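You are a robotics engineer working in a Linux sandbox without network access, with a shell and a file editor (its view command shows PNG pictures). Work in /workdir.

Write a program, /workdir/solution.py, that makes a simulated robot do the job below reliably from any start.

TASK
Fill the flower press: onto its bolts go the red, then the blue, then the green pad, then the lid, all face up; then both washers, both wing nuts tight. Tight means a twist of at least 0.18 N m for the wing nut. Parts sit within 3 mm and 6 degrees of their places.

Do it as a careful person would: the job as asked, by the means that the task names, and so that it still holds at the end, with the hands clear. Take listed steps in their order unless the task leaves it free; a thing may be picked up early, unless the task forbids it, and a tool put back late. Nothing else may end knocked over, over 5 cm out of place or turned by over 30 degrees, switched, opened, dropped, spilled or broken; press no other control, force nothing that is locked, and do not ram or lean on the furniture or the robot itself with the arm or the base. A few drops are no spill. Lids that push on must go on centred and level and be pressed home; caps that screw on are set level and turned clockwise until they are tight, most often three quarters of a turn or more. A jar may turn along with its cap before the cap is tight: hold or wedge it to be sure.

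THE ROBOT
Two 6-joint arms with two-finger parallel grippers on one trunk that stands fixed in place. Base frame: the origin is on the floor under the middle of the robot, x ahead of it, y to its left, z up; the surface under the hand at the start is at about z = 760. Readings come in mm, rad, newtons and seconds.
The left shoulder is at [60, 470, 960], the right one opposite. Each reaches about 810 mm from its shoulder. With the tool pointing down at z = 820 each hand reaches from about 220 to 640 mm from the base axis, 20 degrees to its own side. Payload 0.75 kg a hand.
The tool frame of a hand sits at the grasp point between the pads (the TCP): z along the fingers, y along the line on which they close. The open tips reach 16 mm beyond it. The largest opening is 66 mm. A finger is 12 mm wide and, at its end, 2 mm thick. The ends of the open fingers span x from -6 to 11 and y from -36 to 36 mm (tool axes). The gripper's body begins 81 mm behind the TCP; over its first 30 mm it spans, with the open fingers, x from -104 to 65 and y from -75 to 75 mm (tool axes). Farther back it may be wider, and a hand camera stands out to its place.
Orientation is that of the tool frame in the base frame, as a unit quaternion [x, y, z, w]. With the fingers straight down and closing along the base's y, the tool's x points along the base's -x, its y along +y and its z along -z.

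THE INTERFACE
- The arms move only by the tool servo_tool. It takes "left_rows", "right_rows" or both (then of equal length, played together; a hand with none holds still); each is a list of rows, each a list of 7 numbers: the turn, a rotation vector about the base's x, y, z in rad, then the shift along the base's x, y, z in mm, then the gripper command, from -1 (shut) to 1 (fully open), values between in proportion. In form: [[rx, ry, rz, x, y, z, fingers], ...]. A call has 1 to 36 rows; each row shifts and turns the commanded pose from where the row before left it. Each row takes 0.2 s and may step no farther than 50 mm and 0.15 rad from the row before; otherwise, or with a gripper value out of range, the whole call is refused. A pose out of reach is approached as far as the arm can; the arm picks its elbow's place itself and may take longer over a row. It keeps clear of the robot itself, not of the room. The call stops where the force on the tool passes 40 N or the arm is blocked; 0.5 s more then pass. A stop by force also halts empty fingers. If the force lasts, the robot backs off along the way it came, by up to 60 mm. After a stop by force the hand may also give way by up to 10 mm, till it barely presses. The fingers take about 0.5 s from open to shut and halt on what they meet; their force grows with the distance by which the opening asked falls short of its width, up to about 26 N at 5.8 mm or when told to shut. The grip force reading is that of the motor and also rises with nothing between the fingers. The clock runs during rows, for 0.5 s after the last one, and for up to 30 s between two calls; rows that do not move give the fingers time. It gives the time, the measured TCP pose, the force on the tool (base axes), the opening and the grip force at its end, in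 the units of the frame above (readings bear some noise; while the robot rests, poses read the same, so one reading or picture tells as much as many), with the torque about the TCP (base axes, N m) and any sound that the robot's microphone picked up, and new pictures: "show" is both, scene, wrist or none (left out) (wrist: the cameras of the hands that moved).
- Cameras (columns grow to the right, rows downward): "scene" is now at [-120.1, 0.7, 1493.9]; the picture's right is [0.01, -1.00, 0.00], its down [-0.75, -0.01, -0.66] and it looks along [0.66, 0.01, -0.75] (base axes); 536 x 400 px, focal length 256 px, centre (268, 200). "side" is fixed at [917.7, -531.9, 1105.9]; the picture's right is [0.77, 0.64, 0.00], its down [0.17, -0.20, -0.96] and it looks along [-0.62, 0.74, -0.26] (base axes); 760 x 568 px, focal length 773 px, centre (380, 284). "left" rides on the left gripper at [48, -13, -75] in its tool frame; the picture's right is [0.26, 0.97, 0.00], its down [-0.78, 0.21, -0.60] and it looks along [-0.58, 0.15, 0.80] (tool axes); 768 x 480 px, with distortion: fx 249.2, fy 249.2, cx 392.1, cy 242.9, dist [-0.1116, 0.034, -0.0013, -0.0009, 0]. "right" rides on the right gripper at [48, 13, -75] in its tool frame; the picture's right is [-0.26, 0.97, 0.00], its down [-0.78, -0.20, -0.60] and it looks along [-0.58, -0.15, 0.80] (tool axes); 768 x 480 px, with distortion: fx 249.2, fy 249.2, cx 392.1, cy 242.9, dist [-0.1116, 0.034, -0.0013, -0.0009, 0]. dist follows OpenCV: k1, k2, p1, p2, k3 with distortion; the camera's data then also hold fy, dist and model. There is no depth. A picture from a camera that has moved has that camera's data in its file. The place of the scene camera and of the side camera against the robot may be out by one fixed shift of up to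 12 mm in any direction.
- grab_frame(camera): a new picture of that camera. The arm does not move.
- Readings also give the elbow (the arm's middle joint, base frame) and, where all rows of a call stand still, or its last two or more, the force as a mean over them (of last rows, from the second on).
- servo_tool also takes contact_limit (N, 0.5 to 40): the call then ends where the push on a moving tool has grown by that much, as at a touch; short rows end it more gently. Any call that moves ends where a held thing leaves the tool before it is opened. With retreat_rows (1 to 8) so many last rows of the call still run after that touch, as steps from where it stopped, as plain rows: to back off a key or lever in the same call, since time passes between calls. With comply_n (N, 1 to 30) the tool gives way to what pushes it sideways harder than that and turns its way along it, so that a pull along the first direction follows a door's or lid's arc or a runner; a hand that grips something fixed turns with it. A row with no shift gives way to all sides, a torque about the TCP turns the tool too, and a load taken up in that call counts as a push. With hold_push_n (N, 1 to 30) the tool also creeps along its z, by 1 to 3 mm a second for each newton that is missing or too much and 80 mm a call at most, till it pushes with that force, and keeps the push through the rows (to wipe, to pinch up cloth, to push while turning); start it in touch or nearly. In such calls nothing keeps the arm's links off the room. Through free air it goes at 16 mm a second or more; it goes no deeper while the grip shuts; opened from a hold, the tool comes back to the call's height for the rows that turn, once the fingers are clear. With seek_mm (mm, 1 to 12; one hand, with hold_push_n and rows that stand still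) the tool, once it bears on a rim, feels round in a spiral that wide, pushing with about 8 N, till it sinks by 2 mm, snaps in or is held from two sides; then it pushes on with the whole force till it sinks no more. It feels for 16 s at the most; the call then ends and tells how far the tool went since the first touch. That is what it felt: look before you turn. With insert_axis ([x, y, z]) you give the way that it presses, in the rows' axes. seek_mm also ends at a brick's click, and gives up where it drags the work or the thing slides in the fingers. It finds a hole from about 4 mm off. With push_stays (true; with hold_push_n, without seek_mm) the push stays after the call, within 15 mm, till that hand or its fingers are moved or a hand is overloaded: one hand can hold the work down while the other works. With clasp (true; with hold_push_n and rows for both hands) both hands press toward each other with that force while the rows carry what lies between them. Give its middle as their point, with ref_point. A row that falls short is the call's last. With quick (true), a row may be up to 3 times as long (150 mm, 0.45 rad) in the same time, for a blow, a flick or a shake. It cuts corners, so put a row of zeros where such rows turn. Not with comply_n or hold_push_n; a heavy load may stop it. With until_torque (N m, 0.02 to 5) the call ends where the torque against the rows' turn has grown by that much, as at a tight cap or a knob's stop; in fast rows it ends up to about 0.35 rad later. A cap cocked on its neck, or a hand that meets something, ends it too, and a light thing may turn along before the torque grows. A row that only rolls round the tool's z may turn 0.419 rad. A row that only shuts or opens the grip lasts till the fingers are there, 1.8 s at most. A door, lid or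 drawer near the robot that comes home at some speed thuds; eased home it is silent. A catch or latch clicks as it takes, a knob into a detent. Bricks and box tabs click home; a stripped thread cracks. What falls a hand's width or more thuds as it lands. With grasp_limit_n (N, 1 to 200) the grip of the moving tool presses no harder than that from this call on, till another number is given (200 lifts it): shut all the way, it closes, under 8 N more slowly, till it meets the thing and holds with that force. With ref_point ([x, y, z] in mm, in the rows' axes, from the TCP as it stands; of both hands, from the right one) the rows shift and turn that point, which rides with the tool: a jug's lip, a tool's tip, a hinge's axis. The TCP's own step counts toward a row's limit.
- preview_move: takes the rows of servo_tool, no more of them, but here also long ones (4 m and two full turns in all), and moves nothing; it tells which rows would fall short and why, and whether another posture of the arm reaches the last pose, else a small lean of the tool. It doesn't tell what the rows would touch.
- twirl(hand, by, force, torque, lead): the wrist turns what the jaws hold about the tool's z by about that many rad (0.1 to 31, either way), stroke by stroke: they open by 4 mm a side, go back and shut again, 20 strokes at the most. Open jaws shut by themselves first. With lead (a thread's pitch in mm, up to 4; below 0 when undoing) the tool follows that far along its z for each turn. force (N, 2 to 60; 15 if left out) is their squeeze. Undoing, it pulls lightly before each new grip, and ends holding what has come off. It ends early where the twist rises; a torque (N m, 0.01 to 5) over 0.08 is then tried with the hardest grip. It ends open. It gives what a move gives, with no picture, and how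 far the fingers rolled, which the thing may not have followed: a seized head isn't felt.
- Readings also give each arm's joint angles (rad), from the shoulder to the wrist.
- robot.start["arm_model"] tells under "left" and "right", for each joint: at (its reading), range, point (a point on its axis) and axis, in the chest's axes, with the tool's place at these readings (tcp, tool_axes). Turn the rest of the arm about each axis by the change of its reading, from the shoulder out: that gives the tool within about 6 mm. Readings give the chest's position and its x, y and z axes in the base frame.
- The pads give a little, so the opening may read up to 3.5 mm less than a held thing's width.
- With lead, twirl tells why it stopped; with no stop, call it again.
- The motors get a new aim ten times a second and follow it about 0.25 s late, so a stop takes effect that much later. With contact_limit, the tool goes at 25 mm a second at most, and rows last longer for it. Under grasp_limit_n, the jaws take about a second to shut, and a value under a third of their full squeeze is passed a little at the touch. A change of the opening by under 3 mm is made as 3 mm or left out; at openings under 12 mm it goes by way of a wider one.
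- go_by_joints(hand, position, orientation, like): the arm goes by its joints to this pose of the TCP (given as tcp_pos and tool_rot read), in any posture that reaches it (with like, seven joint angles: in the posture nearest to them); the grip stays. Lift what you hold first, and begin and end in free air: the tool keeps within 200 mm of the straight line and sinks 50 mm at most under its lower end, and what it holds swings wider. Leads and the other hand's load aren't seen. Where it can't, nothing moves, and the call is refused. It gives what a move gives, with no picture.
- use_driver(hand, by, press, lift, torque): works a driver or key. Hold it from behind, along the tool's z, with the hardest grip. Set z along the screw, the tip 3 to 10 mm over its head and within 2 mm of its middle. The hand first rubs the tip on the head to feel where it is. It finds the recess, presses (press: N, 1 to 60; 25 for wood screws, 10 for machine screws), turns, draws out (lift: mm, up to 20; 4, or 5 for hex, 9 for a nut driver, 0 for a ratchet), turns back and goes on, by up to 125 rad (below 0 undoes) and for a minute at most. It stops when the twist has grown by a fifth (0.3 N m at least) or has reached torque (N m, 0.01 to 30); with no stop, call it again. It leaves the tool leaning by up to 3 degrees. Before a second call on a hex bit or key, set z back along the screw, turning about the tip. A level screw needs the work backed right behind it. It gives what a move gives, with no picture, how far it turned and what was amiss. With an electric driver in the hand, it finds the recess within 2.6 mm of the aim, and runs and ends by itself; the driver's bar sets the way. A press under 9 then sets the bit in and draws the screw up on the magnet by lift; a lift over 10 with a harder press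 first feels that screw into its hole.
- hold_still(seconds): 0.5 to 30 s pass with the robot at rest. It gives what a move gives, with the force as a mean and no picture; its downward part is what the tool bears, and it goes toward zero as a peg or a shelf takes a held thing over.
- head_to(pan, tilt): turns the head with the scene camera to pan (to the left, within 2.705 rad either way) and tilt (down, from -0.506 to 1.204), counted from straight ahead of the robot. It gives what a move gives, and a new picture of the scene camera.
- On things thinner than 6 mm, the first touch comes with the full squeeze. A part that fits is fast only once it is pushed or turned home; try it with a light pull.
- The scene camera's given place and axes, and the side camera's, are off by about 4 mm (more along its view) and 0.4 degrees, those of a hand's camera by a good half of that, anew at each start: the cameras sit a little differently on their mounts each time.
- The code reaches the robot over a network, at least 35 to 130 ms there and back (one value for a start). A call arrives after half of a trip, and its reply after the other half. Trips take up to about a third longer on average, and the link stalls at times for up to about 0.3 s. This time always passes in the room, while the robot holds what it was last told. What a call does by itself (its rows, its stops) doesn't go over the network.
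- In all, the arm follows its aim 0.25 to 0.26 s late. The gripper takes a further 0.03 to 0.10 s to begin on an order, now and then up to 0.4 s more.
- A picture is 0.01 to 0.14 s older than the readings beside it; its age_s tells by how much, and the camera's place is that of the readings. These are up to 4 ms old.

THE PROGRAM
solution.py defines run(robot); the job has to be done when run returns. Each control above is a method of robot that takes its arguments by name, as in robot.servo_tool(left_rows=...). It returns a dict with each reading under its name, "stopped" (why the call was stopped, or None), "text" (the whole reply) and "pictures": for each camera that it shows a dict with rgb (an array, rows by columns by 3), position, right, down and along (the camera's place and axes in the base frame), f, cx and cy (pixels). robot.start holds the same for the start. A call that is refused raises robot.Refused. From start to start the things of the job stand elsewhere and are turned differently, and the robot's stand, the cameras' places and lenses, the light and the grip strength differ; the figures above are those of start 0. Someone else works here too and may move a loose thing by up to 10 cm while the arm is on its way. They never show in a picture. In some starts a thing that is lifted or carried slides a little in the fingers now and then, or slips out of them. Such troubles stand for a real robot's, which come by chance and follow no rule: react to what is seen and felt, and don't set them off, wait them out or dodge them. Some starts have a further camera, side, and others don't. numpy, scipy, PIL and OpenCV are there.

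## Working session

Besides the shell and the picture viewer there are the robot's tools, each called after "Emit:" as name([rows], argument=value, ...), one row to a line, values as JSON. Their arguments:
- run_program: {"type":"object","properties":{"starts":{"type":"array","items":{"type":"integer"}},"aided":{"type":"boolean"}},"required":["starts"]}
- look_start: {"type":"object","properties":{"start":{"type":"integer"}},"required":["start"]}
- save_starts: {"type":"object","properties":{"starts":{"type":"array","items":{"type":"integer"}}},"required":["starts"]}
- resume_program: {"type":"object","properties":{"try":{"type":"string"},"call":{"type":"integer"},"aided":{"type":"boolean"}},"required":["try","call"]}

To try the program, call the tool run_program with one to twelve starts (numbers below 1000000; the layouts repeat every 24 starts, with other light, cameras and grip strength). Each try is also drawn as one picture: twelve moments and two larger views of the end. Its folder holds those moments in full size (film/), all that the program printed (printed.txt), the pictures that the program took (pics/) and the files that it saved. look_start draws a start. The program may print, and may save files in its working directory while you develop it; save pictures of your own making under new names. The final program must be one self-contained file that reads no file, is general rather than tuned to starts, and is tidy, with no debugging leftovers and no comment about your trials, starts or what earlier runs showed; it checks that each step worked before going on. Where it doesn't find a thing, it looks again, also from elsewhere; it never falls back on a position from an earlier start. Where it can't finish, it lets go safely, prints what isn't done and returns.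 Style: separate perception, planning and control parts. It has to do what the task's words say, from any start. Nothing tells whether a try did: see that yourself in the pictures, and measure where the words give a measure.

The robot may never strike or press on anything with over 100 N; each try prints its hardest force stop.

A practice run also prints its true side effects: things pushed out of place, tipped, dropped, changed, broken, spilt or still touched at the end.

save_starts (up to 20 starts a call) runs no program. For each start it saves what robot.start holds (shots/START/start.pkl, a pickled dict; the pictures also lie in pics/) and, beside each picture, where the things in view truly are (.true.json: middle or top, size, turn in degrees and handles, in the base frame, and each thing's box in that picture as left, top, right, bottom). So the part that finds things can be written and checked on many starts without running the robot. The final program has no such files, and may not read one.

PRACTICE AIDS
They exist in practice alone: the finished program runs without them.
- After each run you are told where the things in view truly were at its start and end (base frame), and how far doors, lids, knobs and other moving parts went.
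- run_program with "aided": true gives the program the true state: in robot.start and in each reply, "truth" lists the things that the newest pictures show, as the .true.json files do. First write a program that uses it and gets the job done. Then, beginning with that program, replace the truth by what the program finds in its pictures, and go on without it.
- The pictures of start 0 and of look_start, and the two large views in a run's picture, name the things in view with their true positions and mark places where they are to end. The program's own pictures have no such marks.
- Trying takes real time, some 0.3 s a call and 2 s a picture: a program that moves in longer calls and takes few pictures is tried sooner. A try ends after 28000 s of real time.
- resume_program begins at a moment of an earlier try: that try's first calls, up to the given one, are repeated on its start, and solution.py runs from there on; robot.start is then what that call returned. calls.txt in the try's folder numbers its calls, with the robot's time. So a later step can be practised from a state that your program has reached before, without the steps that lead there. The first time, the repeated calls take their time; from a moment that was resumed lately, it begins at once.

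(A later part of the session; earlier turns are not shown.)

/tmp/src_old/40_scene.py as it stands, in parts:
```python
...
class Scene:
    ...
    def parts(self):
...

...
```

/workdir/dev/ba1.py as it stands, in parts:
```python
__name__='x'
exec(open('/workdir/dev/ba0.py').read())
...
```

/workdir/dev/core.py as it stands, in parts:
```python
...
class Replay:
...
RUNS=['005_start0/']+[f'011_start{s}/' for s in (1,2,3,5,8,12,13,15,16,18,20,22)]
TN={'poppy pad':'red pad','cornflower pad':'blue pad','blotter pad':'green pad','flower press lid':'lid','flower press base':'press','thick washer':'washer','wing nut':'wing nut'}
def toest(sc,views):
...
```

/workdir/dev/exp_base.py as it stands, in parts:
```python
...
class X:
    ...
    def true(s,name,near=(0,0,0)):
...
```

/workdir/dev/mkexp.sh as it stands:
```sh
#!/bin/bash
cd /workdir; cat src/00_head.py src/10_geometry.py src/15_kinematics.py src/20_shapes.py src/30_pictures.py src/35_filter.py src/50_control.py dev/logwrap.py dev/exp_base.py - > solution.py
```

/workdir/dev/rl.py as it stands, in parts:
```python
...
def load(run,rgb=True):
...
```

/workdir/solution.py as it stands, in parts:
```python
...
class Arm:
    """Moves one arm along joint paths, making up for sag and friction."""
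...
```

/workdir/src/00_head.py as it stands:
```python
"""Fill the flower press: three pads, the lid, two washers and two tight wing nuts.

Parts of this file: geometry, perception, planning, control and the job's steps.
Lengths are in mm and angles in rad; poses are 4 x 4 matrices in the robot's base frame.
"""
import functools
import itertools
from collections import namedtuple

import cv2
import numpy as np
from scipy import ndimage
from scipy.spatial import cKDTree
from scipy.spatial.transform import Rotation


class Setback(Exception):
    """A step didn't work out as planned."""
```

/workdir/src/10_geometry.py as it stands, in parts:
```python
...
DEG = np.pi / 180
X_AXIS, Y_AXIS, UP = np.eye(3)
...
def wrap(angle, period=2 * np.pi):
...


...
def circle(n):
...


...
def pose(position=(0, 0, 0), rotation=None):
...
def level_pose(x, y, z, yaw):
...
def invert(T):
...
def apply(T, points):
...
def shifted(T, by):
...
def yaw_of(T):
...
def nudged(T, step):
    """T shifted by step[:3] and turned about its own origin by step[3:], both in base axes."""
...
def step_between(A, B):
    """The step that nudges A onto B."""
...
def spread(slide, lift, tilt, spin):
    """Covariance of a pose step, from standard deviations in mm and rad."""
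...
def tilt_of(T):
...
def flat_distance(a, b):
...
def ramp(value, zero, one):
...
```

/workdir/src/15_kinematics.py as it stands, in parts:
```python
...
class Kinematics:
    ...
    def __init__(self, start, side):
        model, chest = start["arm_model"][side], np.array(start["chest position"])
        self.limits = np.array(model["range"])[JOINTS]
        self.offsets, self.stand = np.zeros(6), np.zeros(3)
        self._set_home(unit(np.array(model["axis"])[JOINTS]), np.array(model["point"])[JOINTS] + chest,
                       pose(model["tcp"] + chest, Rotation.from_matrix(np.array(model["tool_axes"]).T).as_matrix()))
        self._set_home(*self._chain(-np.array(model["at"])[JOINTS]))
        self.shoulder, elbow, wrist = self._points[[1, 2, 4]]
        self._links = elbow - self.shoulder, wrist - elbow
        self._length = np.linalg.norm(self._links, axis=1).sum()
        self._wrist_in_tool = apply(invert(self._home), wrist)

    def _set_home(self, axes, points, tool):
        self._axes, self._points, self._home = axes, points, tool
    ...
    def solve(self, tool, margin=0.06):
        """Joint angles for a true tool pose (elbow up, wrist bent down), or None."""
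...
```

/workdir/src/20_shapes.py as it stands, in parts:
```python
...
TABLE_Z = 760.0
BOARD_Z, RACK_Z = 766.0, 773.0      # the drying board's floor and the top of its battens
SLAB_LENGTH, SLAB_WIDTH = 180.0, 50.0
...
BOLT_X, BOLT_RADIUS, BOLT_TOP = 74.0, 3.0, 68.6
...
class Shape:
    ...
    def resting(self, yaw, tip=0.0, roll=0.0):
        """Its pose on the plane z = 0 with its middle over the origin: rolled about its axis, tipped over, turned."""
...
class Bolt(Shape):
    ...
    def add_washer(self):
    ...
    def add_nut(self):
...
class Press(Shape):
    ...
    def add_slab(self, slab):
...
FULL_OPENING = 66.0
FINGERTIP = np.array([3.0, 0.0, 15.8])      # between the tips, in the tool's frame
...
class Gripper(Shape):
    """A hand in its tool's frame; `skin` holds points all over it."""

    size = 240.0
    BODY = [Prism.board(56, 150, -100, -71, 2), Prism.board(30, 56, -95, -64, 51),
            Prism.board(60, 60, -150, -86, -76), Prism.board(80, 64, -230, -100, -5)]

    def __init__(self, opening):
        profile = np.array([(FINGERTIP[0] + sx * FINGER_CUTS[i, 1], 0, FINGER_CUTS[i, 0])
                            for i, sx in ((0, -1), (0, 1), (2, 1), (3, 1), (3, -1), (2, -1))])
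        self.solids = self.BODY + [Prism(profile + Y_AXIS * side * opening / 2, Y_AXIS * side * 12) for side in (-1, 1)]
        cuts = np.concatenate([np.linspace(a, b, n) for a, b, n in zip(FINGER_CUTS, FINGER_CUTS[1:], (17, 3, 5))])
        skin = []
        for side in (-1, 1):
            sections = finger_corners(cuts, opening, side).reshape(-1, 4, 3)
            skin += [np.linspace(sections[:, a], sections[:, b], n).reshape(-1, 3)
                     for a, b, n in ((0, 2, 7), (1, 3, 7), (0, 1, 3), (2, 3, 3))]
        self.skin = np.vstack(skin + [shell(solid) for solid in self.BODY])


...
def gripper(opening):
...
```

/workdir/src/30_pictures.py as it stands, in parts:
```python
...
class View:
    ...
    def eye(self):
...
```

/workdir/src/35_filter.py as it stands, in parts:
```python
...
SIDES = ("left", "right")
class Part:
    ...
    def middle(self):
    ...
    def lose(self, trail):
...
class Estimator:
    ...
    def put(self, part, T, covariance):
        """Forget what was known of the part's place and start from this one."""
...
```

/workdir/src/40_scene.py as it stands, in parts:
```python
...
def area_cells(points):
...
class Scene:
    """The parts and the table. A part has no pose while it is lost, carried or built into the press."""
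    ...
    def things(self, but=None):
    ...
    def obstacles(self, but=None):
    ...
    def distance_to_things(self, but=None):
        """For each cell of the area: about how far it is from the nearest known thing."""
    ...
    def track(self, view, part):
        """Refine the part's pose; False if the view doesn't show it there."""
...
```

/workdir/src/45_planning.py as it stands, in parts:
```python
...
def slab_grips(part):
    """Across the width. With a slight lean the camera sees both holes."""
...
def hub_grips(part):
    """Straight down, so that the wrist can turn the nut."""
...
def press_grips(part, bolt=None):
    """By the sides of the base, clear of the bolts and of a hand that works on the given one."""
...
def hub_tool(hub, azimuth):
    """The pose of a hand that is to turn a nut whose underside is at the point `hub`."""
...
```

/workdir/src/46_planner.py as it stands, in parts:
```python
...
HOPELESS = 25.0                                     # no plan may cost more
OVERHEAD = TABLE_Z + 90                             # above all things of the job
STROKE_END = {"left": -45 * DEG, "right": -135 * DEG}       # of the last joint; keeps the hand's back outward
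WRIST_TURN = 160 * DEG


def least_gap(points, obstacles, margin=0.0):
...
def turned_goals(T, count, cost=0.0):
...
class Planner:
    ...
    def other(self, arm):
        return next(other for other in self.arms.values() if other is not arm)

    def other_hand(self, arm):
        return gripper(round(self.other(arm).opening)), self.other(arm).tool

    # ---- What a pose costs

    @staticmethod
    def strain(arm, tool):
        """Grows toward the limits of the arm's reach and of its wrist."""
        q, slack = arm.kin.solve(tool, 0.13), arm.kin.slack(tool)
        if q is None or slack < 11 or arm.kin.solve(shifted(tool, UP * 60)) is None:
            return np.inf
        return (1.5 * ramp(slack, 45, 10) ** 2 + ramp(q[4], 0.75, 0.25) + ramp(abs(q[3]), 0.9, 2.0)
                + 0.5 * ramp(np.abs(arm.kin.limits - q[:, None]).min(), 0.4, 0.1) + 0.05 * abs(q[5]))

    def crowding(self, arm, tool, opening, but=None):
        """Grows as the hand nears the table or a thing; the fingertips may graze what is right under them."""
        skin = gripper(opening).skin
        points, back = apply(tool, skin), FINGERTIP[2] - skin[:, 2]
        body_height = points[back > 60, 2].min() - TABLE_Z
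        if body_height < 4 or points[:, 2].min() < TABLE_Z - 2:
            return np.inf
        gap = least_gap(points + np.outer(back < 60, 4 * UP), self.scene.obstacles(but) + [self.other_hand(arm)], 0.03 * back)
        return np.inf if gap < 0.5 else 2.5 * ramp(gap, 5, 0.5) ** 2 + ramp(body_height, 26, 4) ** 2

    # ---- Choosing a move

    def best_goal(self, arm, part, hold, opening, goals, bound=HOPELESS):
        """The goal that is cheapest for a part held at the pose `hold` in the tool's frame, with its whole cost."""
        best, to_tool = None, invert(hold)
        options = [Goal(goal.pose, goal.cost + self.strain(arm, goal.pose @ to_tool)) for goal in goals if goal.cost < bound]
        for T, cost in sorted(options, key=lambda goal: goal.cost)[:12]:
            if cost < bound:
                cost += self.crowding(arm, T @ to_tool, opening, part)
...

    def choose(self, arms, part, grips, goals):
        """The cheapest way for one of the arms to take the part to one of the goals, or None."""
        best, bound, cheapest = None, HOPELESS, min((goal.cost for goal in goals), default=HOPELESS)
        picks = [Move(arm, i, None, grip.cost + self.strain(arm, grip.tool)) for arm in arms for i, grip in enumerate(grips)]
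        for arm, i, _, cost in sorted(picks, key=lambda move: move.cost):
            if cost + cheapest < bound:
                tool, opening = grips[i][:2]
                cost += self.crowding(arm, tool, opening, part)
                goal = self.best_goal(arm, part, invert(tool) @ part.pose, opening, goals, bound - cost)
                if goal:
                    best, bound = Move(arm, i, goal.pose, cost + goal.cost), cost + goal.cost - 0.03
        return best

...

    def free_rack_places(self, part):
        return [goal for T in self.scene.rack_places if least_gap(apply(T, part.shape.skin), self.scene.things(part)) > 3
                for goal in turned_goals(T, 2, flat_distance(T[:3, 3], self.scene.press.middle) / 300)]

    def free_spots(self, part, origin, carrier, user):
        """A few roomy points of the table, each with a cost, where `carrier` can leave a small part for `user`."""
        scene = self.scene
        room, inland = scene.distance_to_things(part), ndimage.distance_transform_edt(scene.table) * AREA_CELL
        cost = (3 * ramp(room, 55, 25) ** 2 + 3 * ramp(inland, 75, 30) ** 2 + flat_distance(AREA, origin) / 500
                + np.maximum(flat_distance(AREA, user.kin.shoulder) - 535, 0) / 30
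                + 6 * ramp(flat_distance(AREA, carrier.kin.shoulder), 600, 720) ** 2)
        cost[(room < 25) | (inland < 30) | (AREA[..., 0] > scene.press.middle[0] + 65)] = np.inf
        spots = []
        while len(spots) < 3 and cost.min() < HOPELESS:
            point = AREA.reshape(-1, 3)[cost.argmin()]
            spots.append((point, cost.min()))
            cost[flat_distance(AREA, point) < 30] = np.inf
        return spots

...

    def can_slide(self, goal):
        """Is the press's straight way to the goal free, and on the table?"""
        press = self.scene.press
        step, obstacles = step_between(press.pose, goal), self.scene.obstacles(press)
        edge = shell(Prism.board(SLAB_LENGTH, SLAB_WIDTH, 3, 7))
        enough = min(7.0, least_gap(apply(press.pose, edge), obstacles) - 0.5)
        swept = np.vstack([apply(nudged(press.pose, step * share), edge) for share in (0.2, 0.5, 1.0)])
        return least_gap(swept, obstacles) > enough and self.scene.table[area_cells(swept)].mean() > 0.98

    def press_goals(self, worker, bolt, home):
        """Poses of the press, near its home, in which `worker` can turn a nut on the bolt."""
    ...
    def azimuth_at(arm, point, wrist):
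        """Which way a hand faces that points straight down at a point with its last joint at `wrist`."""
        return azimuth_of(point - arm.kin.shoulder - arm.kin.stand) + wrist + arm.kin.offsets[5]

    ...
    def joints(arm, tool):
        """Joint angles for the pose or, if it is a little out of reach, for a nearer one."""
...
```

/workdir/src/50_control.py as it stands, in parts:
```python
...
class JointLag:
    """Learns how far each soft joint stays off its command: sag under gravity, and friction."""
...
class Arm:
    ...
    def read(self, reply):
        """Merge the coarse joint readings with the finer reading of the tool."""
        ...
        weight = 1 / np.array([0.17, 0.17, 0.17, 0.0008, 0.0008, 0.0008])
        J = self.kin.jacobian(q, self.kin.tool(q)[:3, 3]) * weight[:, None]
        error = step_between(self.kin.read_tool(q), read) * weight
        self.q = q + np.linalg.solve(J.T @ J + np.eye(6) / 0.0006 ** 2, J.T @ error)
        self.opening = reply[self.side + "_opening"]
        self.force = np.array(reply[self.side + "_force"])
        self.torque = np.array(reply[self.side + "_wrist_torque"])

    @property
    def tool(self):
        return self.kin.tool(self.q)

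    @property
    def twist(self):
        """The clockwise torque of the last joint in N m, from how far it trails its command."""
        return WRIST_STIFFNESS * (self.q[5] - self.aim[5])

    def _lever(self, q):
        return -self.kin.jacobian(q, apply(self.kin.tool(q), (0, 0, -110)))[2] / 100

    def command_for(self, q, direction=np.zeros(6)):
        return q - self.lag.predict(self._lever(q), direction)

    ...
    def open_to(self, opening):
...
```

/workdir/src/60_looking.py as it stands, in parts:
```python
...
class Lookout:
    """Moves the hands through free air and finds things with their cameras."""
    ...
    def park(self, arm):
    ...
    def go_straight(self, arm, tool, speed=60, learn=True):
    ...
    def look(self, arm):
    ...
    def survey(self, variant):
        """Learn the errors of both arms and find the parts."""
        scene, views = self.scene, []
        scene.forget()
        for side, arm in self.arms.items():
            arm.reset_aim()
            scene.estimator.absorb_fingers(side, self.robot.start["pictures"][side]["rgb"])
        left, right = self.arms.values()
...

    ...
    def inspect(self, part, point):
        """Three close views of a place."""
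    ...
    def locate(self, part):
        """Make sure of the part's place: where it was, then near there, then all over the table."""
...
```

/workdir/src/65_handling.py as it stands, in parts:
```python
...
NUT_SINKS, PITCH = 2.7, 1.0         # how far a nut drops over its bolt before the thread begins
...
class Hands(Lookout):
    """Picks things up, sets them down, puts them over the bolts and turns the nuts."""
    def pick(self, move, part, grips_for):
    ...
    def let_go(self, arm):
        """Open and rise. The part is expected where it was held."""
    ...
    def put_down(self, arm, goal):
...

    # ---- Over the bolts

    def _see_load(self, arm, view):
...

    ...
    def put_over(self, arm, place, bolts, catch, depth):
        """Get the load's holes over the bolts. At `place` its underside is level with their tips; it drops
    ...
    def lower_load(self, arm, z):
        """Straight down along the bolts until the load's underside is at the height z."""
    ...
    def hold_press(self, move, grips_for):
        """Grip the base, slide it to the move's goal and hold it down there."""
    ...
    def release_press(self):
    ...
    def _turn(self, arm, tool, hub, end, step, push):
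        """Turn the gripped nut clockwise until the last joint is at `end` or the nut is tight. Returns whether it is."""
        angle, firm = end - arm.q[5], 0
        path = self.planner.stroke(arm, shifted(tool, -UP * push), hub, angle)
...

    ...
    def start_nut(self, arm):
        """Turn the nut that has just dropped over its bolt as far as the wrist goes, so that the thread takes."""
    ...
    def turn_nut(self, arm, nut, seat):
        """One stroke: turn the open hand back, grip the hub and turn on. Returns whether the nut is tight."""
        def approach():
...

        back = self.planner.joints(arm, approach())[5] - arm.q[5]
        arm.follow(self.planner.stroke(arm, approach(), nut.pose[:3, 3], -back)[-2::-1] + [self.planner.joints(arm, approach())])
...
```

```bash
cd /workdir; python3 - <<'E'
p='src/15_kinematics.py'; s=open(p).read()
s=s.replace('''        self._wrist_in_tool = apply(invert(self._home), wrist)
''','''        self._wrist_in_tool = apply(invert(self._home), wrist)
        self.sense = -np.sign(self._axes[5] @ self._home[:3, 2])        # 1 if the last joint turns anticlockwise
''')
open(p,'w').write(s)
p='src/50_control.py'; s=open(p).read()
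s=s.replace('''    @property
    def twist(self):''','''    @property
    def wrist(self):
        """The last joint's angle, anticlockwise for a hand that points down."""
        return self.kin.sense * self.q[5]

    @property
    def twist(self):''').replace("WRIST_STIFFNESS * (self.q[5] - self.aim[5])","WRIST_STIFFNESS * self.kin.sense * (self.q[5] - self.aim[5])")
open(p,'w').write(s)
p='src/65_handling.py'; s=open(p).read()
s=s.replace("back = self.planner.joints(arm, approach())[5] - arm.q[5]","back = arm.kin.sense * self.planner.joints(arm, approach())[5] - arm.wrist").replace("arm.q[5]","arm.wrist")
s=s.replace('''        angle = arm.wrist + WRIST_TURN
''','''        angle, arm.load = arm.wrist + WRIST_TURN, arm.load._replace(origin=None)
''')
s=s.replace('''    # ---- Over the bolts
''','''    def _put_back(self, arm):
        part, hold, grip, origin = arm.load
        now, before = (apply(T, part.shape.hull)[:, 2].min() for T in (grip.tool @ hold, origin))
        self.put_down(arm, shifted(grip.tool @ hold, UP * max(before - now, 0)))

    def _free(self, arm):
        if arm.load and arm.opening < 1:
            arm.load.part.lose(np.append(arm.tool[:2, 3], TABLE_Z))
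            arm.load = None
        if arm.load and arm.load.origin is not None:
            with contextlib.suppress(Setback):
                self._put_back(arm)
        if arm.load:
            self.let_go(arm)
        elif apply(arm.tool, FINGERTIP)[2] < OVERHEAD:
            arm.open_to(min(max(arm.fingers, arm.opening + 14), FULL_OPENING))
            self.go_straight(arm, shifted(arm.tool, UP * 50), learn=False)

    def free_hands(self):
        """Put back what is carried, let go of all else and rise clear."""
        for arm in self.arms.values():
            with contextlib.suppress(Setback):
                if arm is not self.holder:
                    self._free(arm)
        with contextlib.suppress(Setback):
            self.release_press()

    # ---- Over the bolts
''')
open(p,'w').write(s)
p='src/00_head.py'; s=open(p).read()
s=s.replace("import functools","import contextlib\nimport functools")
open(p,'w').write(s)
p='src/46_planner.py'; s=open(p).read()
s=s.replace("+ wrist + arm.kin.offsets[5]","+ wrist + arm.kin.sense * arm.kin.offsets[5]")
a=s.index('    def free_spots('); b=s.index('    def can_slide(')
s=s[:a]+'''    def lane_gap(self, points):
        """How far points are from the strip along which the press may have to slide into each arm's reach."""
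        press = self.scene.press
        x, y = press.middle[:2]
        left, right = (arm.kin.shoulder[1] - np.sign(arm.kin.shoulder[1])
                       * (BOLT_X + np.sqrt(max(EASY_REACH ** 2 - (x - arm.kin.shoulder[0]) ** 2, 200 ** 2)))
                       for arm in self.arms.values())
        half_x, half_y = np.abs(press.pose[:2, :2]) @ [SLAB_LENGTH / 2, SLAB_WIDTH / 2]
        return np.maximum.reduce([np.abs(points[..., 0] - x) - half_x, points[..., 1] - max(y, left) - half_y,
                                  min(y, right) - half_y - points[..., 1]])

    def free_spots(self, part, carrier, user):
        """A few roomy points of the table, each with a cost, where `carrier` can leave a small part for `user`.
        They keep near the rack, because white things farther back look like bare table."""
        scene, way = self.scene, flat_distance(AREA, part.middle)
        room, inland = scene.distance_to_things(part), ndimage.distance_transform_edt(scene.table) * AREA_CELL
        cost = (3 * ramp(room, 55, 25) ** 2 + 3 * ramp(inland, 75, 30) ** 2 + way / 500
                + np.maximum(flat_distance(AREA, user.kin.shoulder) - EASY_REACH + 10, 0) / 20
                + 6 * ramp(flat_distance(AREA, carrier.kin.shoulder), EASY_REACH + 50, EASY_REACH + 170) ** 2)
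        if part in scene.nuts and carrier is user:
            cost += 8 * ramp(self.lane_gap(AREA), 52, 32)
        cost[(room < 25) | (inland < 30) | ((AREA[..., 0] > scene.rack[0, 3] + 205) & (way > 15))] = np.inf
        spots = []
        while len(spots) < 3 and cost.min() < HOPELESS:
            point = AREA.reshape(-1, 3)[cost.argmin()]
            spots.append((point, cost.min()))
            cost[flat_distance(AREA, point) < 30] = np.inf
        return spots

    def table_goals(self, part, carrier, user, attitudes):
        """The attitudes, which are goals about the origin, turned every way on free spots."""
        return [Goal(level_pose(*point, yaw * DEG) @ T, cost + extra) for point, cost in self.free_spots(part, carrier, user)
                for T, extra in attitudes for yaw in range(0, 360, 30)]

    def relay(self, part, user):
        """The cheapest move, with its kind of grips, that gets a small part upright or at least nearer to `user`."""
        shape = part.shape
        if tilt_of(part.pose) < 35 * DEG:
            ways = [(upright_grips, [Goal(np.eye(4), 0)])]
        else:
            as_it_lies = Goal(shifted(part.pose, -np.append(part.middle[:2], apply(part.pose, shape.hull)[:, 2].min())), 8)
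            sense = np.sign(part.pose[2, 1])
            tipped = [Goal(shape.resting(0, sense * tip * DEG), cost) for tip, cost in ((0, 0), (10, 0.2), (19, 0.9), (27, 2.5))]
            if tilt_of(part.pose) > 105 * DEG:
                tipped.append(Goal(shape.resting(0, sense * np.pi / 2), 6))
            ways = [(span_grips, tipped + [as_it_lies]), (axis_grips, [as_it_lies])]
        best, bound = None, HOPELESS
        for (grips_for, attitudes), arm in itertools.product(ways, (user, self.other(user))):
            move = self.choose([arm], part, grips_for(part), self.table_goals(part, arm, user, attitudes), bound)
            if move:
                best, bound = (move, grips_for), move.cost
        if not best:
            raise Setback("no hand can get at the %s" % part.name)
        return best

'''+s[b:]
s=s.replace("def choose(self, arms, part, grips, goals):","def choose(self, arms, part, grips, goals, bound=HOPELESS):").replace("best, bound, cheapest = None, HOPELESS, min(","best, cheapest = None, min(")
s=s.replace("WRIST_TURN = 160 * DEG\n","WRIST_TURN = 160 * DEG\nEASY_REACH = 550.0                                  # from the shoulder, for a hand that points straight down\n")
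open(p,'w').write(s)
E
cat > src/70_job.py <<'E'


# ======================================================================================
# The job
# ======================================================================================

class Job:
    """Each step first looks how things stand, so it can be taken up again after a setback."""

    def __init__(self, robot):
        self.hands = Hands(robot)
        self.scene, self.planner, self.arms = self.hands.scene, self.hands.planner, self.hands.arms
        self.press, self.bolts = self.scene.press, self.scene.press.shape.bolts
        self.home, self.surveys = None, itertools.count()

    def steps(self):
        scene = self.scene
        yield "find the parts", self.survey
        for slab in (*scene.pads, scene.lid):
            yield "put the %s on" % slab.name, functools.partial(self.stack, slab)
        yield "find both washers", functools.partial(self.share_out, scene.washers)
        for side in SIDES:
            yield "put the %s washer on" % side, functools.partial(self.fit_washer, side)
        yield "find both wing nuts", functools.partial(self.share_out, scene.nuts)
        for side in SIDES:
            yield "stand the %s wing nut up" % side, functools.partial(self.stand_nut, side)
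        for side in reversed(SIDES):
            yield "tighten the %s wing nut" % side, functools.partial(self.fasten, side)
        yield "slide the press back to its place", self.slide_home

    def survey(self):
        self.hands.survey(next(self.surveys))

    def share_out(self, parts):
        """Sort two like parts by side."""
        for part in parts:
            if part.pose is None:
                self.hands.locate(part)
        parts.sort(key=lambda part: -part.middle[1])

    def _carry(self, part, move, grips_for):
        self.hands.pick(move, part, grips_for)
        self.hands.put_down(move.arm, move.goal)

    # ---- Pads, lid and washers

    def _sits_at(self, part, seat):
        """Does the part lie level at this point of the press?"""
        T = invert(self.press.pose) @ part.pose
        in_line = part.shape.small or abs(wrap(yaw_of(T), np.pi)) < 3 * DEG
        return np.linalg.norm(T[:3, 3] - seat) < 3 and tilt_of(T) < 5 * DEG and in_line

    def _fit(self, part, move, grips_for, bolts, catch):
        hands, arm = self.hands, move.arm
        seat = invert(self.press.pose) @ move.goal
        hands.pick(move, part, grips_for)
        hands.put_over(arm, shifted(seat, UP * (BOLT_TOP - seat[2, 3])), bolts, catch, 5.0)
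        hands.lower_load(arm, TABLE_Z + seat[2, 3])
        hands.let_go(arm)
        part.sure = self.scene.track(hands.look(arm), part)

    def _fill(self, part, seat, turns, grips_for, bolts, catch, relay):
        """Get the part to its seat on the press; `relay` plans a move that brings it nearer first."""
        for attempt in range(5):
            self.hands.locate(part)
            if self._sits_at(part, seat):
                part.lose(None)
                return
            self.hands.locate(self.press)
            move = tilt_of(part.pose) < 35 * DEG and self.planner.choose(
                self.arms.values(), part, grips_for(part), turned_goals(self.press.pose @ pose(seat), turns),
                HOPELESS if attempt else 5.0)
            if move:
                self._fit(part, move, grips_for, bolts, catch)
            else:
                with contextlib.suppress(*([] if attempt else [NoPlan])):
                    self._carry(part, *relay())
        raise Setback("the %s doesn't sit in its place" % part.name)

    def stack(self, slab):
        self._fill(slab, UP * self.press.shape.height, 2, slab_grips, self.bolts.values(), 1.6,
                   lambda: self.planner.relay_slab(slab))
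        self.press.shape.add_slab(slab.shape)

    def fit_washer(self, side):
        washer, bolt = self.scene.washers[SIDES.index(side)], self.bolts[side]
        user = min(self.arms.values(), key=lambda arm: flat_distance(apply(self.press.pose, bolt.foot), arm.kin.shoulder))
        self._fill(washer, bolt.foot + UP * bolt.seat, 24, upright_grips, [bolt], 0.55,
                   lambda: self.planner.relay(washer, user))
        bolt.add_washer()

    # ---- Wing nuts

    def _hub_move(self, arm, nut):
        return self.planner.choose([arm], nut, hub_grips(nut), [Goal(nut.pose, 0)])

    def stand_nut(self, side):
        """Upright, where its hand can take it from straight above, and out of the press's way."""
        arm, nut = self.arms[side], self.scene.nuts[SIDES.index(side)]
        for _ in range(6):
            self.hands.locate(nut)
            if tilt_of(nut.pose) < 10 * DEG and self.planner.lane_gap(nut.middle) > 26 and self._hub_move(arm, nut):
                return
            self._carry(nut, *self.planner.relay(nut, arm))
        raise Setback("the wing nut won't stand")

    def _hold_press_for(self, worker, bolt):
        """The other hand slides the press into the worker's reach and holds it there."""
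        planner, holder = self.planner, self.planner.other(worker)
        grips_for = functools.partial(press_grips, bolt=bolt)
        move = planner.choose([holder], self.press, grips_for(self.press), planner.press_goals(worker, bolt, self.home))
        if not move:
            raise Setback("the press is out of the %s hand's reach" % holder.side)
        self.hands.hold_press(move, grips_for)

    def _start_nut(self, arm, nut, bolt):
        move = self._hub_move(arm, nut)
        if not move:
            raise Setback("the hand can't get at the wing nut")
        self.hands.pick(move, nut, hub_grips)
        tip = apply(self.press.pose, bolt.tip)
        tool = hub_tool(tip, self.planner.azimuth_at(arm, tip, WRIST_TURN - 20 * DEG))
        place = invert(self.press.pose) @ level_pose(*tip, yaw_of(tool @ arm.load.hold))
        self.hands.put_over(arm, place, [bolt], 0.55, NUT_SINKS)
        self.hands.start_nut(arm)

    def fasten(self, side):
        hands, arm, bolt, nut = self.hands, self.arms[side], self.bolts[side], self.scene.nuts[SIDES.index(side)]
        hands.locate(self.press)
        hands.locate(nut)
        if self.home is None:
            self.home = self.press.pose
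        on_press = invert(self.press.pose) @ nut.pose
        if flat_distance(on_press[:3, 3], bolt.foot) < 4 and tilt_of(on_press) < 15 * DEG:
            self._hold_press_for(arm, bolt)
            hands.return_to_nut(arm, nut, self.press.pose @ on_press)
        else:
            self.stand_nut(side)
            self._hold_press_for(arm, bolt)
            self._start_nut(arm, nut, bolt)
        if not any(hands.turn_nut(arm, nut, TABLE_Z + bolt.seat) for _ in range(22)):
            raise Setback("the wing nut doesn't get tight")
        nut.lose(None)
        bolt.add_nut()
        hands.free_hands()

    def slide_home(self):
        for _ in range(3):
            self.hands.locate(self.press)
            step = step_between(self.press.pose, self.home)
            if np.linalg.norm(step[:2]) < 12 and abs(step[5]) < 8 * DEG:
                return
            goals = [Goal(nudged(self.press.pose, step * share), 15 * (1 - share)) for share in (1, 0.9, 0.75, 0.5)]
            move = self.planner.choose(self.arms.values(), self.press, press_grips(self.press),
                                       [goal for goal in goals if self.planner.can_slide(goal.pose)])
            if not move:
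                break
            self.hands.hold_press(move, press_grips)
            self.hands.release_press()
        if flat_distance(self.press.pose[:3, 3], self.home[:3, 3]) > 35:
            raise Setback("the press can't be slid back")


def persist(robot, hands, name, step):
    """Try a step a few times, with the hands freed after each setback."""
    for _ in range(5):
        try:
            step()
            return True
        except (Setback, robot.Refused, np.linalg.LinAlgError) as setback:
            print("Setback in '%s': %s" % (name, setback))
            hands.free_hands()
    return False


def run(robot):
    job = Job(robot)
    steps = list(job.steps())
    while steps and persist(robot, job.hands, *steps[0]):
        steps.pop(0)
    for arm in job.arms.values():
        with contextlib.suppress(Setback):
            job.hands.park(arm)
    print("Not done: " + "; ".join(name for name, _ in steps) if steps else "The press is filled and both wing nuts are tight.")
E
python3 - <<'E'
p='/workdir/src/00_head.py'; s=open(p).read()
s=s.rstrip('\n')+'''


class NoPlan(Setback):
    """No hand can do what a step asks."""

'''
open(p,'w').write(s)
p='/workdir/src/46_planner.py'; s=open(p).read()
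s=s.replace('raise Setback("no hand can get at the %s" % part.name)\n        return best\n','''raise NoPlan("no hand can get at the %s" % part.name)
        return best

    def relay_slab(self, slab):
        """The cheapest move, with its kind of grips, to another place on the rack."""
        goals = [goal for T in self.scene.rack_places
                 if least_gap(apply(T, slab.shape.skin), self.scene.things(slab)) > 3 and flat_distance(T[:3, 3], slab.middle) > 30
                 for goal in turned_goals(T, 2, flat_distance(T[:3, 3], self.scene.press.middle) / 300)]
        move = self.choose(self.arms.values(), slab, slab_grips(slab), goals)
        if not move:
            raise NoPlan("no hand can get at the %s" % slab.name)
        return move, slab_grips
''')
a=s.index('    def free_rack_places('); b=s.index('    def lane_gap(')
s=s[:a]+s[b:]
open(p,'w').write(s)
E
python3 - <<'E'
import sys; sys.path.insert(0,'/workdir/dev')
from rl import *
L=load('022_start0/',False)
print([t for t in L[200][2].get('truth',L[201][2].get('truth')) if 'nut' in t['name'] or 'base' in t['name']])
print([ (n,'truth' in d,len(d.get('truth',[]))) for n,k,d in L[3:10]])
E
```

```text
[{'name': 'flower press base', 'centre': [497.0, 84.0, 795.0], 'size': [180.0, 50.0, 69.0], 'yaw': -86.0, 'tilt': 2, 'foot_top_z': [760.0, 831.0]}, {'name': 'wing nut', 'centre': [491.0, 158.0, 829.0], 'size': [34.0, 13.0, 18.0], 'yaw': -37.0, 'tilt': 2, 'foot_top_z': [819.0, 839.0]}, {'name': 'wing nut', 'centre': [445.0, -202.0, 766.0], 'size': [34.0, 13.0, 18.0], 'yaw': 110.0, 'tilt': 90, 'foot_top_z': [760.0, 773.0]}]
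[('servo_tool', True, 12), ('servo_tool', True, 13), ('grab_frame', True, 13), ('servo_tool', True, 13), ('servo_tool', True, 13), ('servo_tool', True, 13), ('servo_tool', True, 13)]
```

```bash
cd /workdir; export OMP_NUM_THREADS=1 OPENBLAS_NUM_THREADS=1; cat > dev/dry.py <<'E'
exec(open('/workdir/dev/core.py').read())
import json,traceback
class Rob:
    Refused=KeyboardInterrupt
    def __init__(s,d): s.start=d
ST=pickle.load(open('/workdir/shots/0/start.pkl','rb'))
if 'arm_model' not in ST: ST=Replay('011_start1/').L[0][2]
def send(s,aims,fingers=None):
    s.q=s.aim=np.array(aims[-1]); CNT[0]+=1; CNT[1]+=len(aims)
    if fingers is not None: s.opening=s.fingers=float(np.ravel(fingers)[-1])
def shut(s,w): s.opening=w[0]+3; s.fingers=0; return True
Arm.send=send; Arm.shut_on=shut; Arm.command_for=lambda s,q,d=0:q; JointLag.learn=lambda *a:None
def look(s,arm): CNT[2]+=1
Lookout.look=look; Scene.track=lambda *a:True; Scene.track_bolt=lambda *a:True; Scene.held_pose=lambda *a:(None,False)
def locate(s,part):
    if part.sure: return
    assert s.inspect(part,part.middle)
    if tilt_of(part.pose)<35*DEG and part.shape.small and part.pose[2,3]<775: part.pose=level_pose(*part.pose[:2,3],760,yaw_of(part.pose))
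    part.sure=True
Lookout.locate=locate
_tn=Hands.turn_nut
def tn(s,arm,nut,seat): _tn(s,arm,nut,seat); return nut.pose[2,3]<seat+5
Hands.turn_nut=tn
_p=Hands.pick
def pick(s,move,part,gf):
    g=gf(part)[move.grip]; T=move.goal@invert(part.pose)@g.tool; ln=lambda T:round(-np.arcsin(T[2,0])/DEG)
    OUT.append('%s:%s %.1f l%d/%d'%(move.arm.side[0].upper(),part.name[:2]+getattr(gf,'__name__','p')[0],move.cost,ln(g.tool),ln(T))+(' t%d>%d,%d'%(tilt_of(move.goal)/DEG+.5,*move.goal[:2,3]) if part.name in('wing nut','press') and gf is not hub_grips else ''))
    _p(s,move,part,gf)
Hands.pick=pick
JIT=float(sys.argv[1])
for n in map(int,sys.argv[2:]):
    CNT=[0,0,0]; OUT=[]; seen=[]; rng=np.random.default_rng(n)
    for f in glob.glob(f'/workdir/shots/{n%24}/pics/*.true.json'):
        for x in json.load(open(f))['things']:
            x.pop('box',None)
            if x not in seen and 'size' in x: seen.append(x)
    def survey(job):
        sc=job.scene; b=[t for t in seen if t['name']=='drying board'][0]; sc.rack=level_pose(*b['centre'][:2],760,(b['yaw']%180)*DEG)
        sc.table=(AREA[...,0]>b['centre'][0]-90)&(AREA[...,1]<b['centre'][1]+232)
        seen.append({'name':'thick washer','centre':[450,-70,763],'yaw':0,'tilt':0})
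        for p in (*sc.pads,sc.press,sc.lid,*sc.washers,*sc.nuts):
            t=[t for t in seen if TN.get(t['name'])==p.name][0]; seen.remove(t); c=np.array(t['centre'],float)
            if JIT and p.shape.small:
                for _ in range(99):
                    d=c+circle(50)[rng.integers(50)]*rng.uniform(0,JIT); i=area_cells(d[None])
                    if sc.distance_to_things()[i]>22 and d[1]<b['centre'][1]+215 and d[0]<660 and d[0]>b['centre'][0]-60: c=d; break
            if p.name=='wing nut': T=shifted(p.shape.resting(t['yaw']*DEG+np.pi*FLIP,t['tilt']*DEG),[*c[:2],760])
            else: T=level_pose(*c[:2],760 if p.shape.small or p is sc.press else c[2]-p.shape.height//2,(t['yaw']%180)*DEG)
            sc.estimator.put(p,T,spread(1,1,.01,.01)); p.sure=True
        sc.rack_places=[p.pose for p in sc.pads]
    Job.survey=survey; FLIP=n//24%2
    t0=time.time()
    import io,contextlib
    o=io.StringIO()
    with contextlib.redirect_stdout(o): run(Rob(ST))
    msg=sorted(set(l for l in o.getvalue().split('\n') if 'Setback' in l))
    print(n,'%.0fs'%(time.time()-t0),CNT,' | '.join(x for x in OUT if float(x.split()[1])>1.2 or 't' in x[6:]) if not JIT or msg else len(OUT),*msg,flush=True)
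E
python3 dev/dry.py 0 0 1 2
```

```text
0 8s [235, 2307, 69] L:wis 8.8 l25/25 t90>542,238 | L:wia 8.1 l5/5 t90>546,238 | L:wis 2.2 l-20/51 t19>544,233 | R:wis 2.0 l-25/55 t10>418,-196 | L:prp 2.1 l-30/-30 t0>487,-42 | R:prp 2.0 l-30/-30 t0>487,38 | R:prp 1.2 l38/38 t0>499,78
1 7s [204, 2092, 59] L:wis 1.1 l-35/45 t10>487,256 | R:wis 1.3 l-35/45 t10>436,-169 | L:prp 1.6 l-20/-20 t0>448,1 | R:prp 1.8 l-30/-30 t0>460,21 | L:prp 1.0 l38/38 t0>460,101
2 6s [106, 1100, 35] R:lis 3.1 l40/40 Setback in 'stand the left wing nut up': no hand can get at the wing nut
```

```bash
cd /workdir; export OMP_NUM_THREADS=1 OPENBLAS_NUM_THREADS=1; python3 - <<'E'
p='/workdir/src/46_planner.py'; s=open(p).read()
a=s.index('    @staticmethod\n    def strain('); b=s.index('    # ---- Choosing a move')
s=s[:a]+'''    @staticmethod
    def strain(arm, tool):
        """Grows toward the limits of the arm's reach and of its wrist, and as the hand's body nears the table."""
        slack, height = arm.kin.slack(tool), apply(tool, Gripper.BODY_CORNERS)[:, 2].min() - TABLE_Z
        q = arm.kin.solve(tool, 0.13) if slack > 9 and height > 4 else None
        if q is None or arm.kin.solve(shifted(tool, UP * 55)) is None:
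            return np.inf
        return (1.5 * ramp(slack, 45, 10) ** 2 + 1.5 * ramp(height, 26, 4) ** 2 + ramp(q[4], 0.75, 0.25)
                + ramp(abs(q[3]), 0.9, 2.0) + 0.5 * ramp(np.abs(arm.kin.limits - q[:, None]).min(), 0.4, 0.1) + 0.05 * abs(q[5]))

    def crowding(self, arm, tool, opening, but=None):
        """Grows as the hand nears a thing; the fingertips may graze what is right under them."""
        skin = gripper(opening).skin
        points, back = apply(tool, skin), FINGERTIP[2] - skin[:, 2]
        gap = least_gap(points + np.outer(back < 60, 4 * UP), self.scene.obstacles(but) + [self.other_hand(arm)], 0.03 * back)
        return np.inf if gap < 0.5 or points[:, 2].min() < TABLE_Z - 2 else 2.5 * ramp(gap, 5, 0.5) ** 2

'''+s[b:]
open(p,'w').write(s)
p='/workdir/src/20_shapes.py'; s=open(p).read()
s=s.replace('''-230, -100, -5)]
''','''-230, -100, -5)]
    BODY_CORNERS = np.vstack([solid.hull for solid in BODY])
''')
open(p,'w').write(s)
E
(python3 dev/dry.py 0 $(seq 0 11) > /tmp/o0 2>&1 & python3 dev/dry.py 0 $(seq 12 23) > /tmp/o1 2>&1; wait); cat /tmp/o0 /tmp/o1 | sed -e 's/\[[0-9, ]*\] //' -e 's/ | /|/g'
```

```text
0 7s L:wis 8.8 l25/25 t90>542,238|L:wis 4.0 l-15/48 t27>544,234|R:wis 1.7 l-25/46 t19>446,-212|L:prp 2.1 l-30/-30 t0>487,-42|R:prp 2.0 l-30/-30 t0>487,38|R:prp 1.2 l38/38 t0>499,78
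1 7s L:wis 1.1 l-35/45 t10>487,256|R:wis 1.3 l-35/45 t10>436,-169|L:prp 1.6 l-20/-20 t0>448,1|R:prp 1.8 l-30/-30 t0>460,21|L:prp 1.0 l38/38 t0>460,101
2 5s R:lis 3.1 l40/40 Setback in 'stand the left wing nut up': no hand can get at the wing nut
3 8s L:lis 3.6 l35/35|L:wau 1.5 l-28/-28|L:wia 9.1 l-25/-25 t90>515,195|L:wis 4.7 l-10/53 t27>523,198|R:wis 2.4 l-25/46 t19>416,-152|L:prp 1.8 l-20/-20 t0>442,2|R:prp 1.9 l-30/-30 t0>454,32|R:prp 1.1 l38/38 t0>442,112
4 6s L:wis 2.5 l-20/51 t19>467,239|R:wis 2.0 l-35/45 t10>433,-178|L:prp 1.9 l-20/-20 t0>435,1|R:prp 1.8 l-30/-30 t0>447,1|L:prp 1.3 l20/20 t0>471,91
5 7s L:wia 8.7 l15/15 t90>539,240|L:wis 4.4 l-15/48 t27>547,246|R:wiu 0.4 l0/0 t0>436,-192|L:prp 2.0 l-30/-30 t0>486,-44|R:prp 2.0 l-30/-30 t0>486,36|L:prp 1.3 l20/20 t0>522,56
6 7s L:wis 2.6 l-25/46 t19>440,218|R:wis 1.0 l-35/45 t10>424,-238|L:prp 1.4 l-20/-20 t0>457,4|R:prp 2.1 l-20/-20 t0>457,54|L:prp 0.9 l38/38 t0>469,64
7 7s L:wis 9.2 l20/20 t90>546,244|L:wis 4.3 l-15/48 t27>547,240|R:wis 1.2 l-35/45 t10>409,-205|L:prp 2.4 l-30/-30 t0>494,-48|R:prp 2.2 l-30/-30 t0>494,32|L:prp 1.3 l20/20 t0>518,42
8 6s R:lis 3.0 l40/40 Setback in 'stand the left wing nut up': no hand can get at the wing nut
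9 5s  Setback in 'stand the left wing nut up': no hand can get at the wing nut
10 8s L:wia 8.4 l10/10 t90>542,226|L:wis 1.2 l-35/45 t10>544,235|R:wis 1.2 l-35/45 t10>433,-184|L:prp 1.7 l-30/-30 t0>487,-36|R:prp 3.2 l-36/-36 t0>487,34|L:prp 0.8 l38/38 t0>511,24
11 5s R:wau 1.8 l-28/-28|L:wis 8.6 l15/15 t90>554,270|L:wis 4.4 l-10/53 t27>532,276|L:wis 6.8 l35/-36 t19>352,-135 Setback in 'stand the right wing nut up': no hand can get at the wing nut
12 9s R:lis 4.0 l10/10|R:lis 2.5 l35/35|L:wis 3.3 l-15/48 t27>526,204|R:wis 2.5 l-25/46 t19>309,-157|L:prp 1.6 l-20/-20 t0>439,10|R:prp 1.9 l-20/-20 t0>439,10|L:prp 1.0 l38/38 t0>439,100
13 12s  Setback in 'put the left washer on': no hand can get at the washer
14 7s L:wis 1.6 l-35/45 t10>535,271|R:wia 8.6 l15/15 t90>512,-179|R:wis 1.1 l-35/45 t10>503,-176|L:prp 2.1 l-20/-20 t0>435,3|R:prp 1.9 l-30/-30 t0>447,3|L:prp 1.5 l20/20 t0>471,103
15 10s R:lis 3.3 l40/40|L:wia 9.7 l30/30 t90>539,235|L:wis 5.2 l-10/53 t27>547,240|R:wis 1.2 l-35/45 t10>430,-199|L:prp 2.0 l-30/-30 t0>483,-38 Setback in 'tighten the left wing nut': the press is out of the right hand's reach
16 7s L:res 1.8 l10/10|L:wis 1.6 l-30/50 t10>445,250|R:wis 4.5 l-10/53 t27>410,-174|L:prp 1.4 l-20/-20 t0>441,-6|R:prp 1.6 l-30/-30 t0>453,14|R:prp 0.9 l38/38 t0>465,74
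17 7s L:lis 1.7 l20/20|L:wia 8.3 l10/10 t90>543,225|L:wis 2.2 l-20/51 t19>538,221|R:wis 1.9 l-35/45 t10>454,-205|L:prp 1.9 l-30/-30 t0>490,-40|R:prp 2.0 l-30/-30 t0>490,50
18 4s  Setback in 'stand the left wing nut up': no hand can get at the wing nut
19 7s L:wis 3.2 l-25/46 t19>464,266|R:wis 2.9 l-20/51 t19>354,-178|L:prp 2.1 l-20/-20 t0>440,7|R:prp 2.0 l-30/-30 t0>440,17|R:prp 1.6 l45/45 t0>452,117
20 8s L:lis 1.7 l35/35|L:wia 8.5 l15/15 t90>515,194|L:wis 4.5 l-10/53 t27>523,198|R:wis 2.4 l-25/46 t19>448,-142|L:prp 1.7 l-20/-20 t0>430,12|R:prp 1.9 l-20/-20 t0>430,12|L:prp 1.2 l38/38 t0>442,112
21 6s L:wia 8.9 l25/25 t90>530,216|L:wis 2.4 l-20/51 t19>523,218|R:wis 1.5 l-30/50 t10>427,-151|L:prp 1.0 l-30/-30 t0>433,19|R:prp 3.1 l-20/-20 t0>445,29|L:prp 0.7 l38/38 t0>445,69
22 8s R:lis 5.0 l40/40|L:wis 5.1 l-10/53 t27>532,267|R:wis 1.4 l-35/45 t10>433,-166|L:prp 1.7 l-20/-20 t0>439,5|R:prp 2.0 l-30/-30 t0>451,35|L:prp 1.0 l38/38 t0>463,115
23 6s L:wis 2.4 l-35/45 t10>535,217|R:wis 1.7 l-30/50 t10>469,-202|L:prp 1.6 l-20/-20 t0>441,0|R:prp 1.7 l-30/-30 t0>453,10|R:prp 1.0 l38/38 t0>465,70
```

```bash
cd /workdir; export OMP_NUM_THREADS=1 OPENBLAS_NUM_THREADS=1; python3 - <<'E'
p='dev/dry.py'; s=open(p).read()
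s=s.replace("JIT=float","""import os
if os.environ.get('DBG'):
    _r=Planner.relay
    def relay(s,part,user):
        try: return _r(s,part,user)
        except NoPlan:
            if not OUT or 'DBG' not in OUT[-1]:
                m='DBG 9 at %s yaw %d'%(part.middle.round(),yaw_of(part.pose)/DEG)
                for a in s.arms.values():
                    for gf in (span_grips,axis_grips) if tilt_of(part.pose)>.6 else (upright_grips,):
                        gs=[g for g in gf(part) if s.strain(a,g.tool)<99]; m+='\\n   %s %s reach %d free %s'%(a.side,gf.__name__,len(gs),[round(-np.arcsin(g.tool[2,0])/DEG) for g in gs if s.crowding(a,g.tool,g.opening,part)<99][:12])
                    m+=str([(p[:2].tolist(),round(float(c),1)) for p,c in s.free_spots(part,a,user)])
                OUT.append(m)
            raise
    Planner.relay=relay
JIT=float""")
open(p,'w').write(s)
E
DBG=1 python3 dev/dry.py 0 2 8 9 11 13 18 | sed -e 's/.*DBG/DBG/' -e 's/Setback.*//'; python3 - <<'E'
exec(open('/workdir/dev/core.py').read())
R=Replay('011_start1/'); k=R.arms['left'].kin; print(k._length,k._wrist_in_tool,k.shoulder)
E
```

```text
DBG 9 at [666.  52. 766.] yaw -43
   left span_grips reach 0 free []
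   left axis_grips reach 0 free [][([529.0, 207.0], 0.4), ([499.0, 207.0], 0.5), ([544.0, 234.0], 0.8)]
   right span_grips reach 0 free []
   right axis_grips reach 0 free [][([529.0, 207.0], 6.4), ([499.0, 207.0], 6.5), ([544.0, 234.0], 6.8)] 
DBG 9 at [598.  65. 766.] yaw -52
   left span_grips reach 0 free []
   left axis_grips reach 23 free [][([529.0, 207.0], 0.3), ([499.0, 207.0], 0.4), ([547.0, 231.0], 1.0)]
   right span_grips reach 0 free []
   right axis_grips reach 0 free [][([526.0, 201.0], 6.3), ([499.0, 216.0], 6.4), ([541.0, 228.0], 6.7)] 
DBG 9 at [519. 107. 766.] yaw 105
   left span_grips reach 18 free []
   left axis_grips reach 93 free [][([520.0, 225.0], 0.2), ([490.0, 225.0], 0.2), ([460.0, 225.0], 0.3)]
   right span_grips reach 0 free []
   right axis_grips reach 0 free [][([430.0, -51.0], 5.8), ([520.0, 225.0], 6.2), ([490.0, 225.0], 6.2)] 
DBG 9 at [ 352. -135.  768.] yaw 0
   left upright_grips reach 0 free [][([352.0, -138.0], 2.8), ([382.0, -138.0], 3.6), ([322.0, -141.0], 4.2)]
   right upright_grips reach 20 free [][([361.0, -147.0], 0.0), ([391.0, -150.0], 0.1), ([361.0, -177.0], 0.1)] 
DBG 9 at [482. -67. 767.] yaw 119
   left upright_grips reach 12 free [][([523.0, 204.0], 0.5), ([505.0, 228.0], 0.6), ([541.0, 228.0], 0.6)]
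   right upright_grips reach 112 free [10, 20, 28, 35, 42, 10, 0, -10, -20, -28, -35, -10][([523.0, 204.0], 6.5), ([505.0, 228.0], 6.6), ([541.0, 228.0], 6.6)] 
DBG 9 at [591.  12. 766.] yaw 155
   left span_grips reach 0 free []
   left axis_grips reach 8 free [][([523.0, 219.0], 0.9), ([445.0, 219.0], 1.0), ([493.0, 219.0], 1.0)]
   right span_grips reach 0 free []
   right axis_grips reach 0 free [][([415.0, -15.0], 6.3), ([508.0, 171.0], 6.4), ([523.0, 198.0], 6.4)] 
605.8415465942295 [  -0.01   -0.02 -199.72] [ 60.1 470.1 959.9]
```

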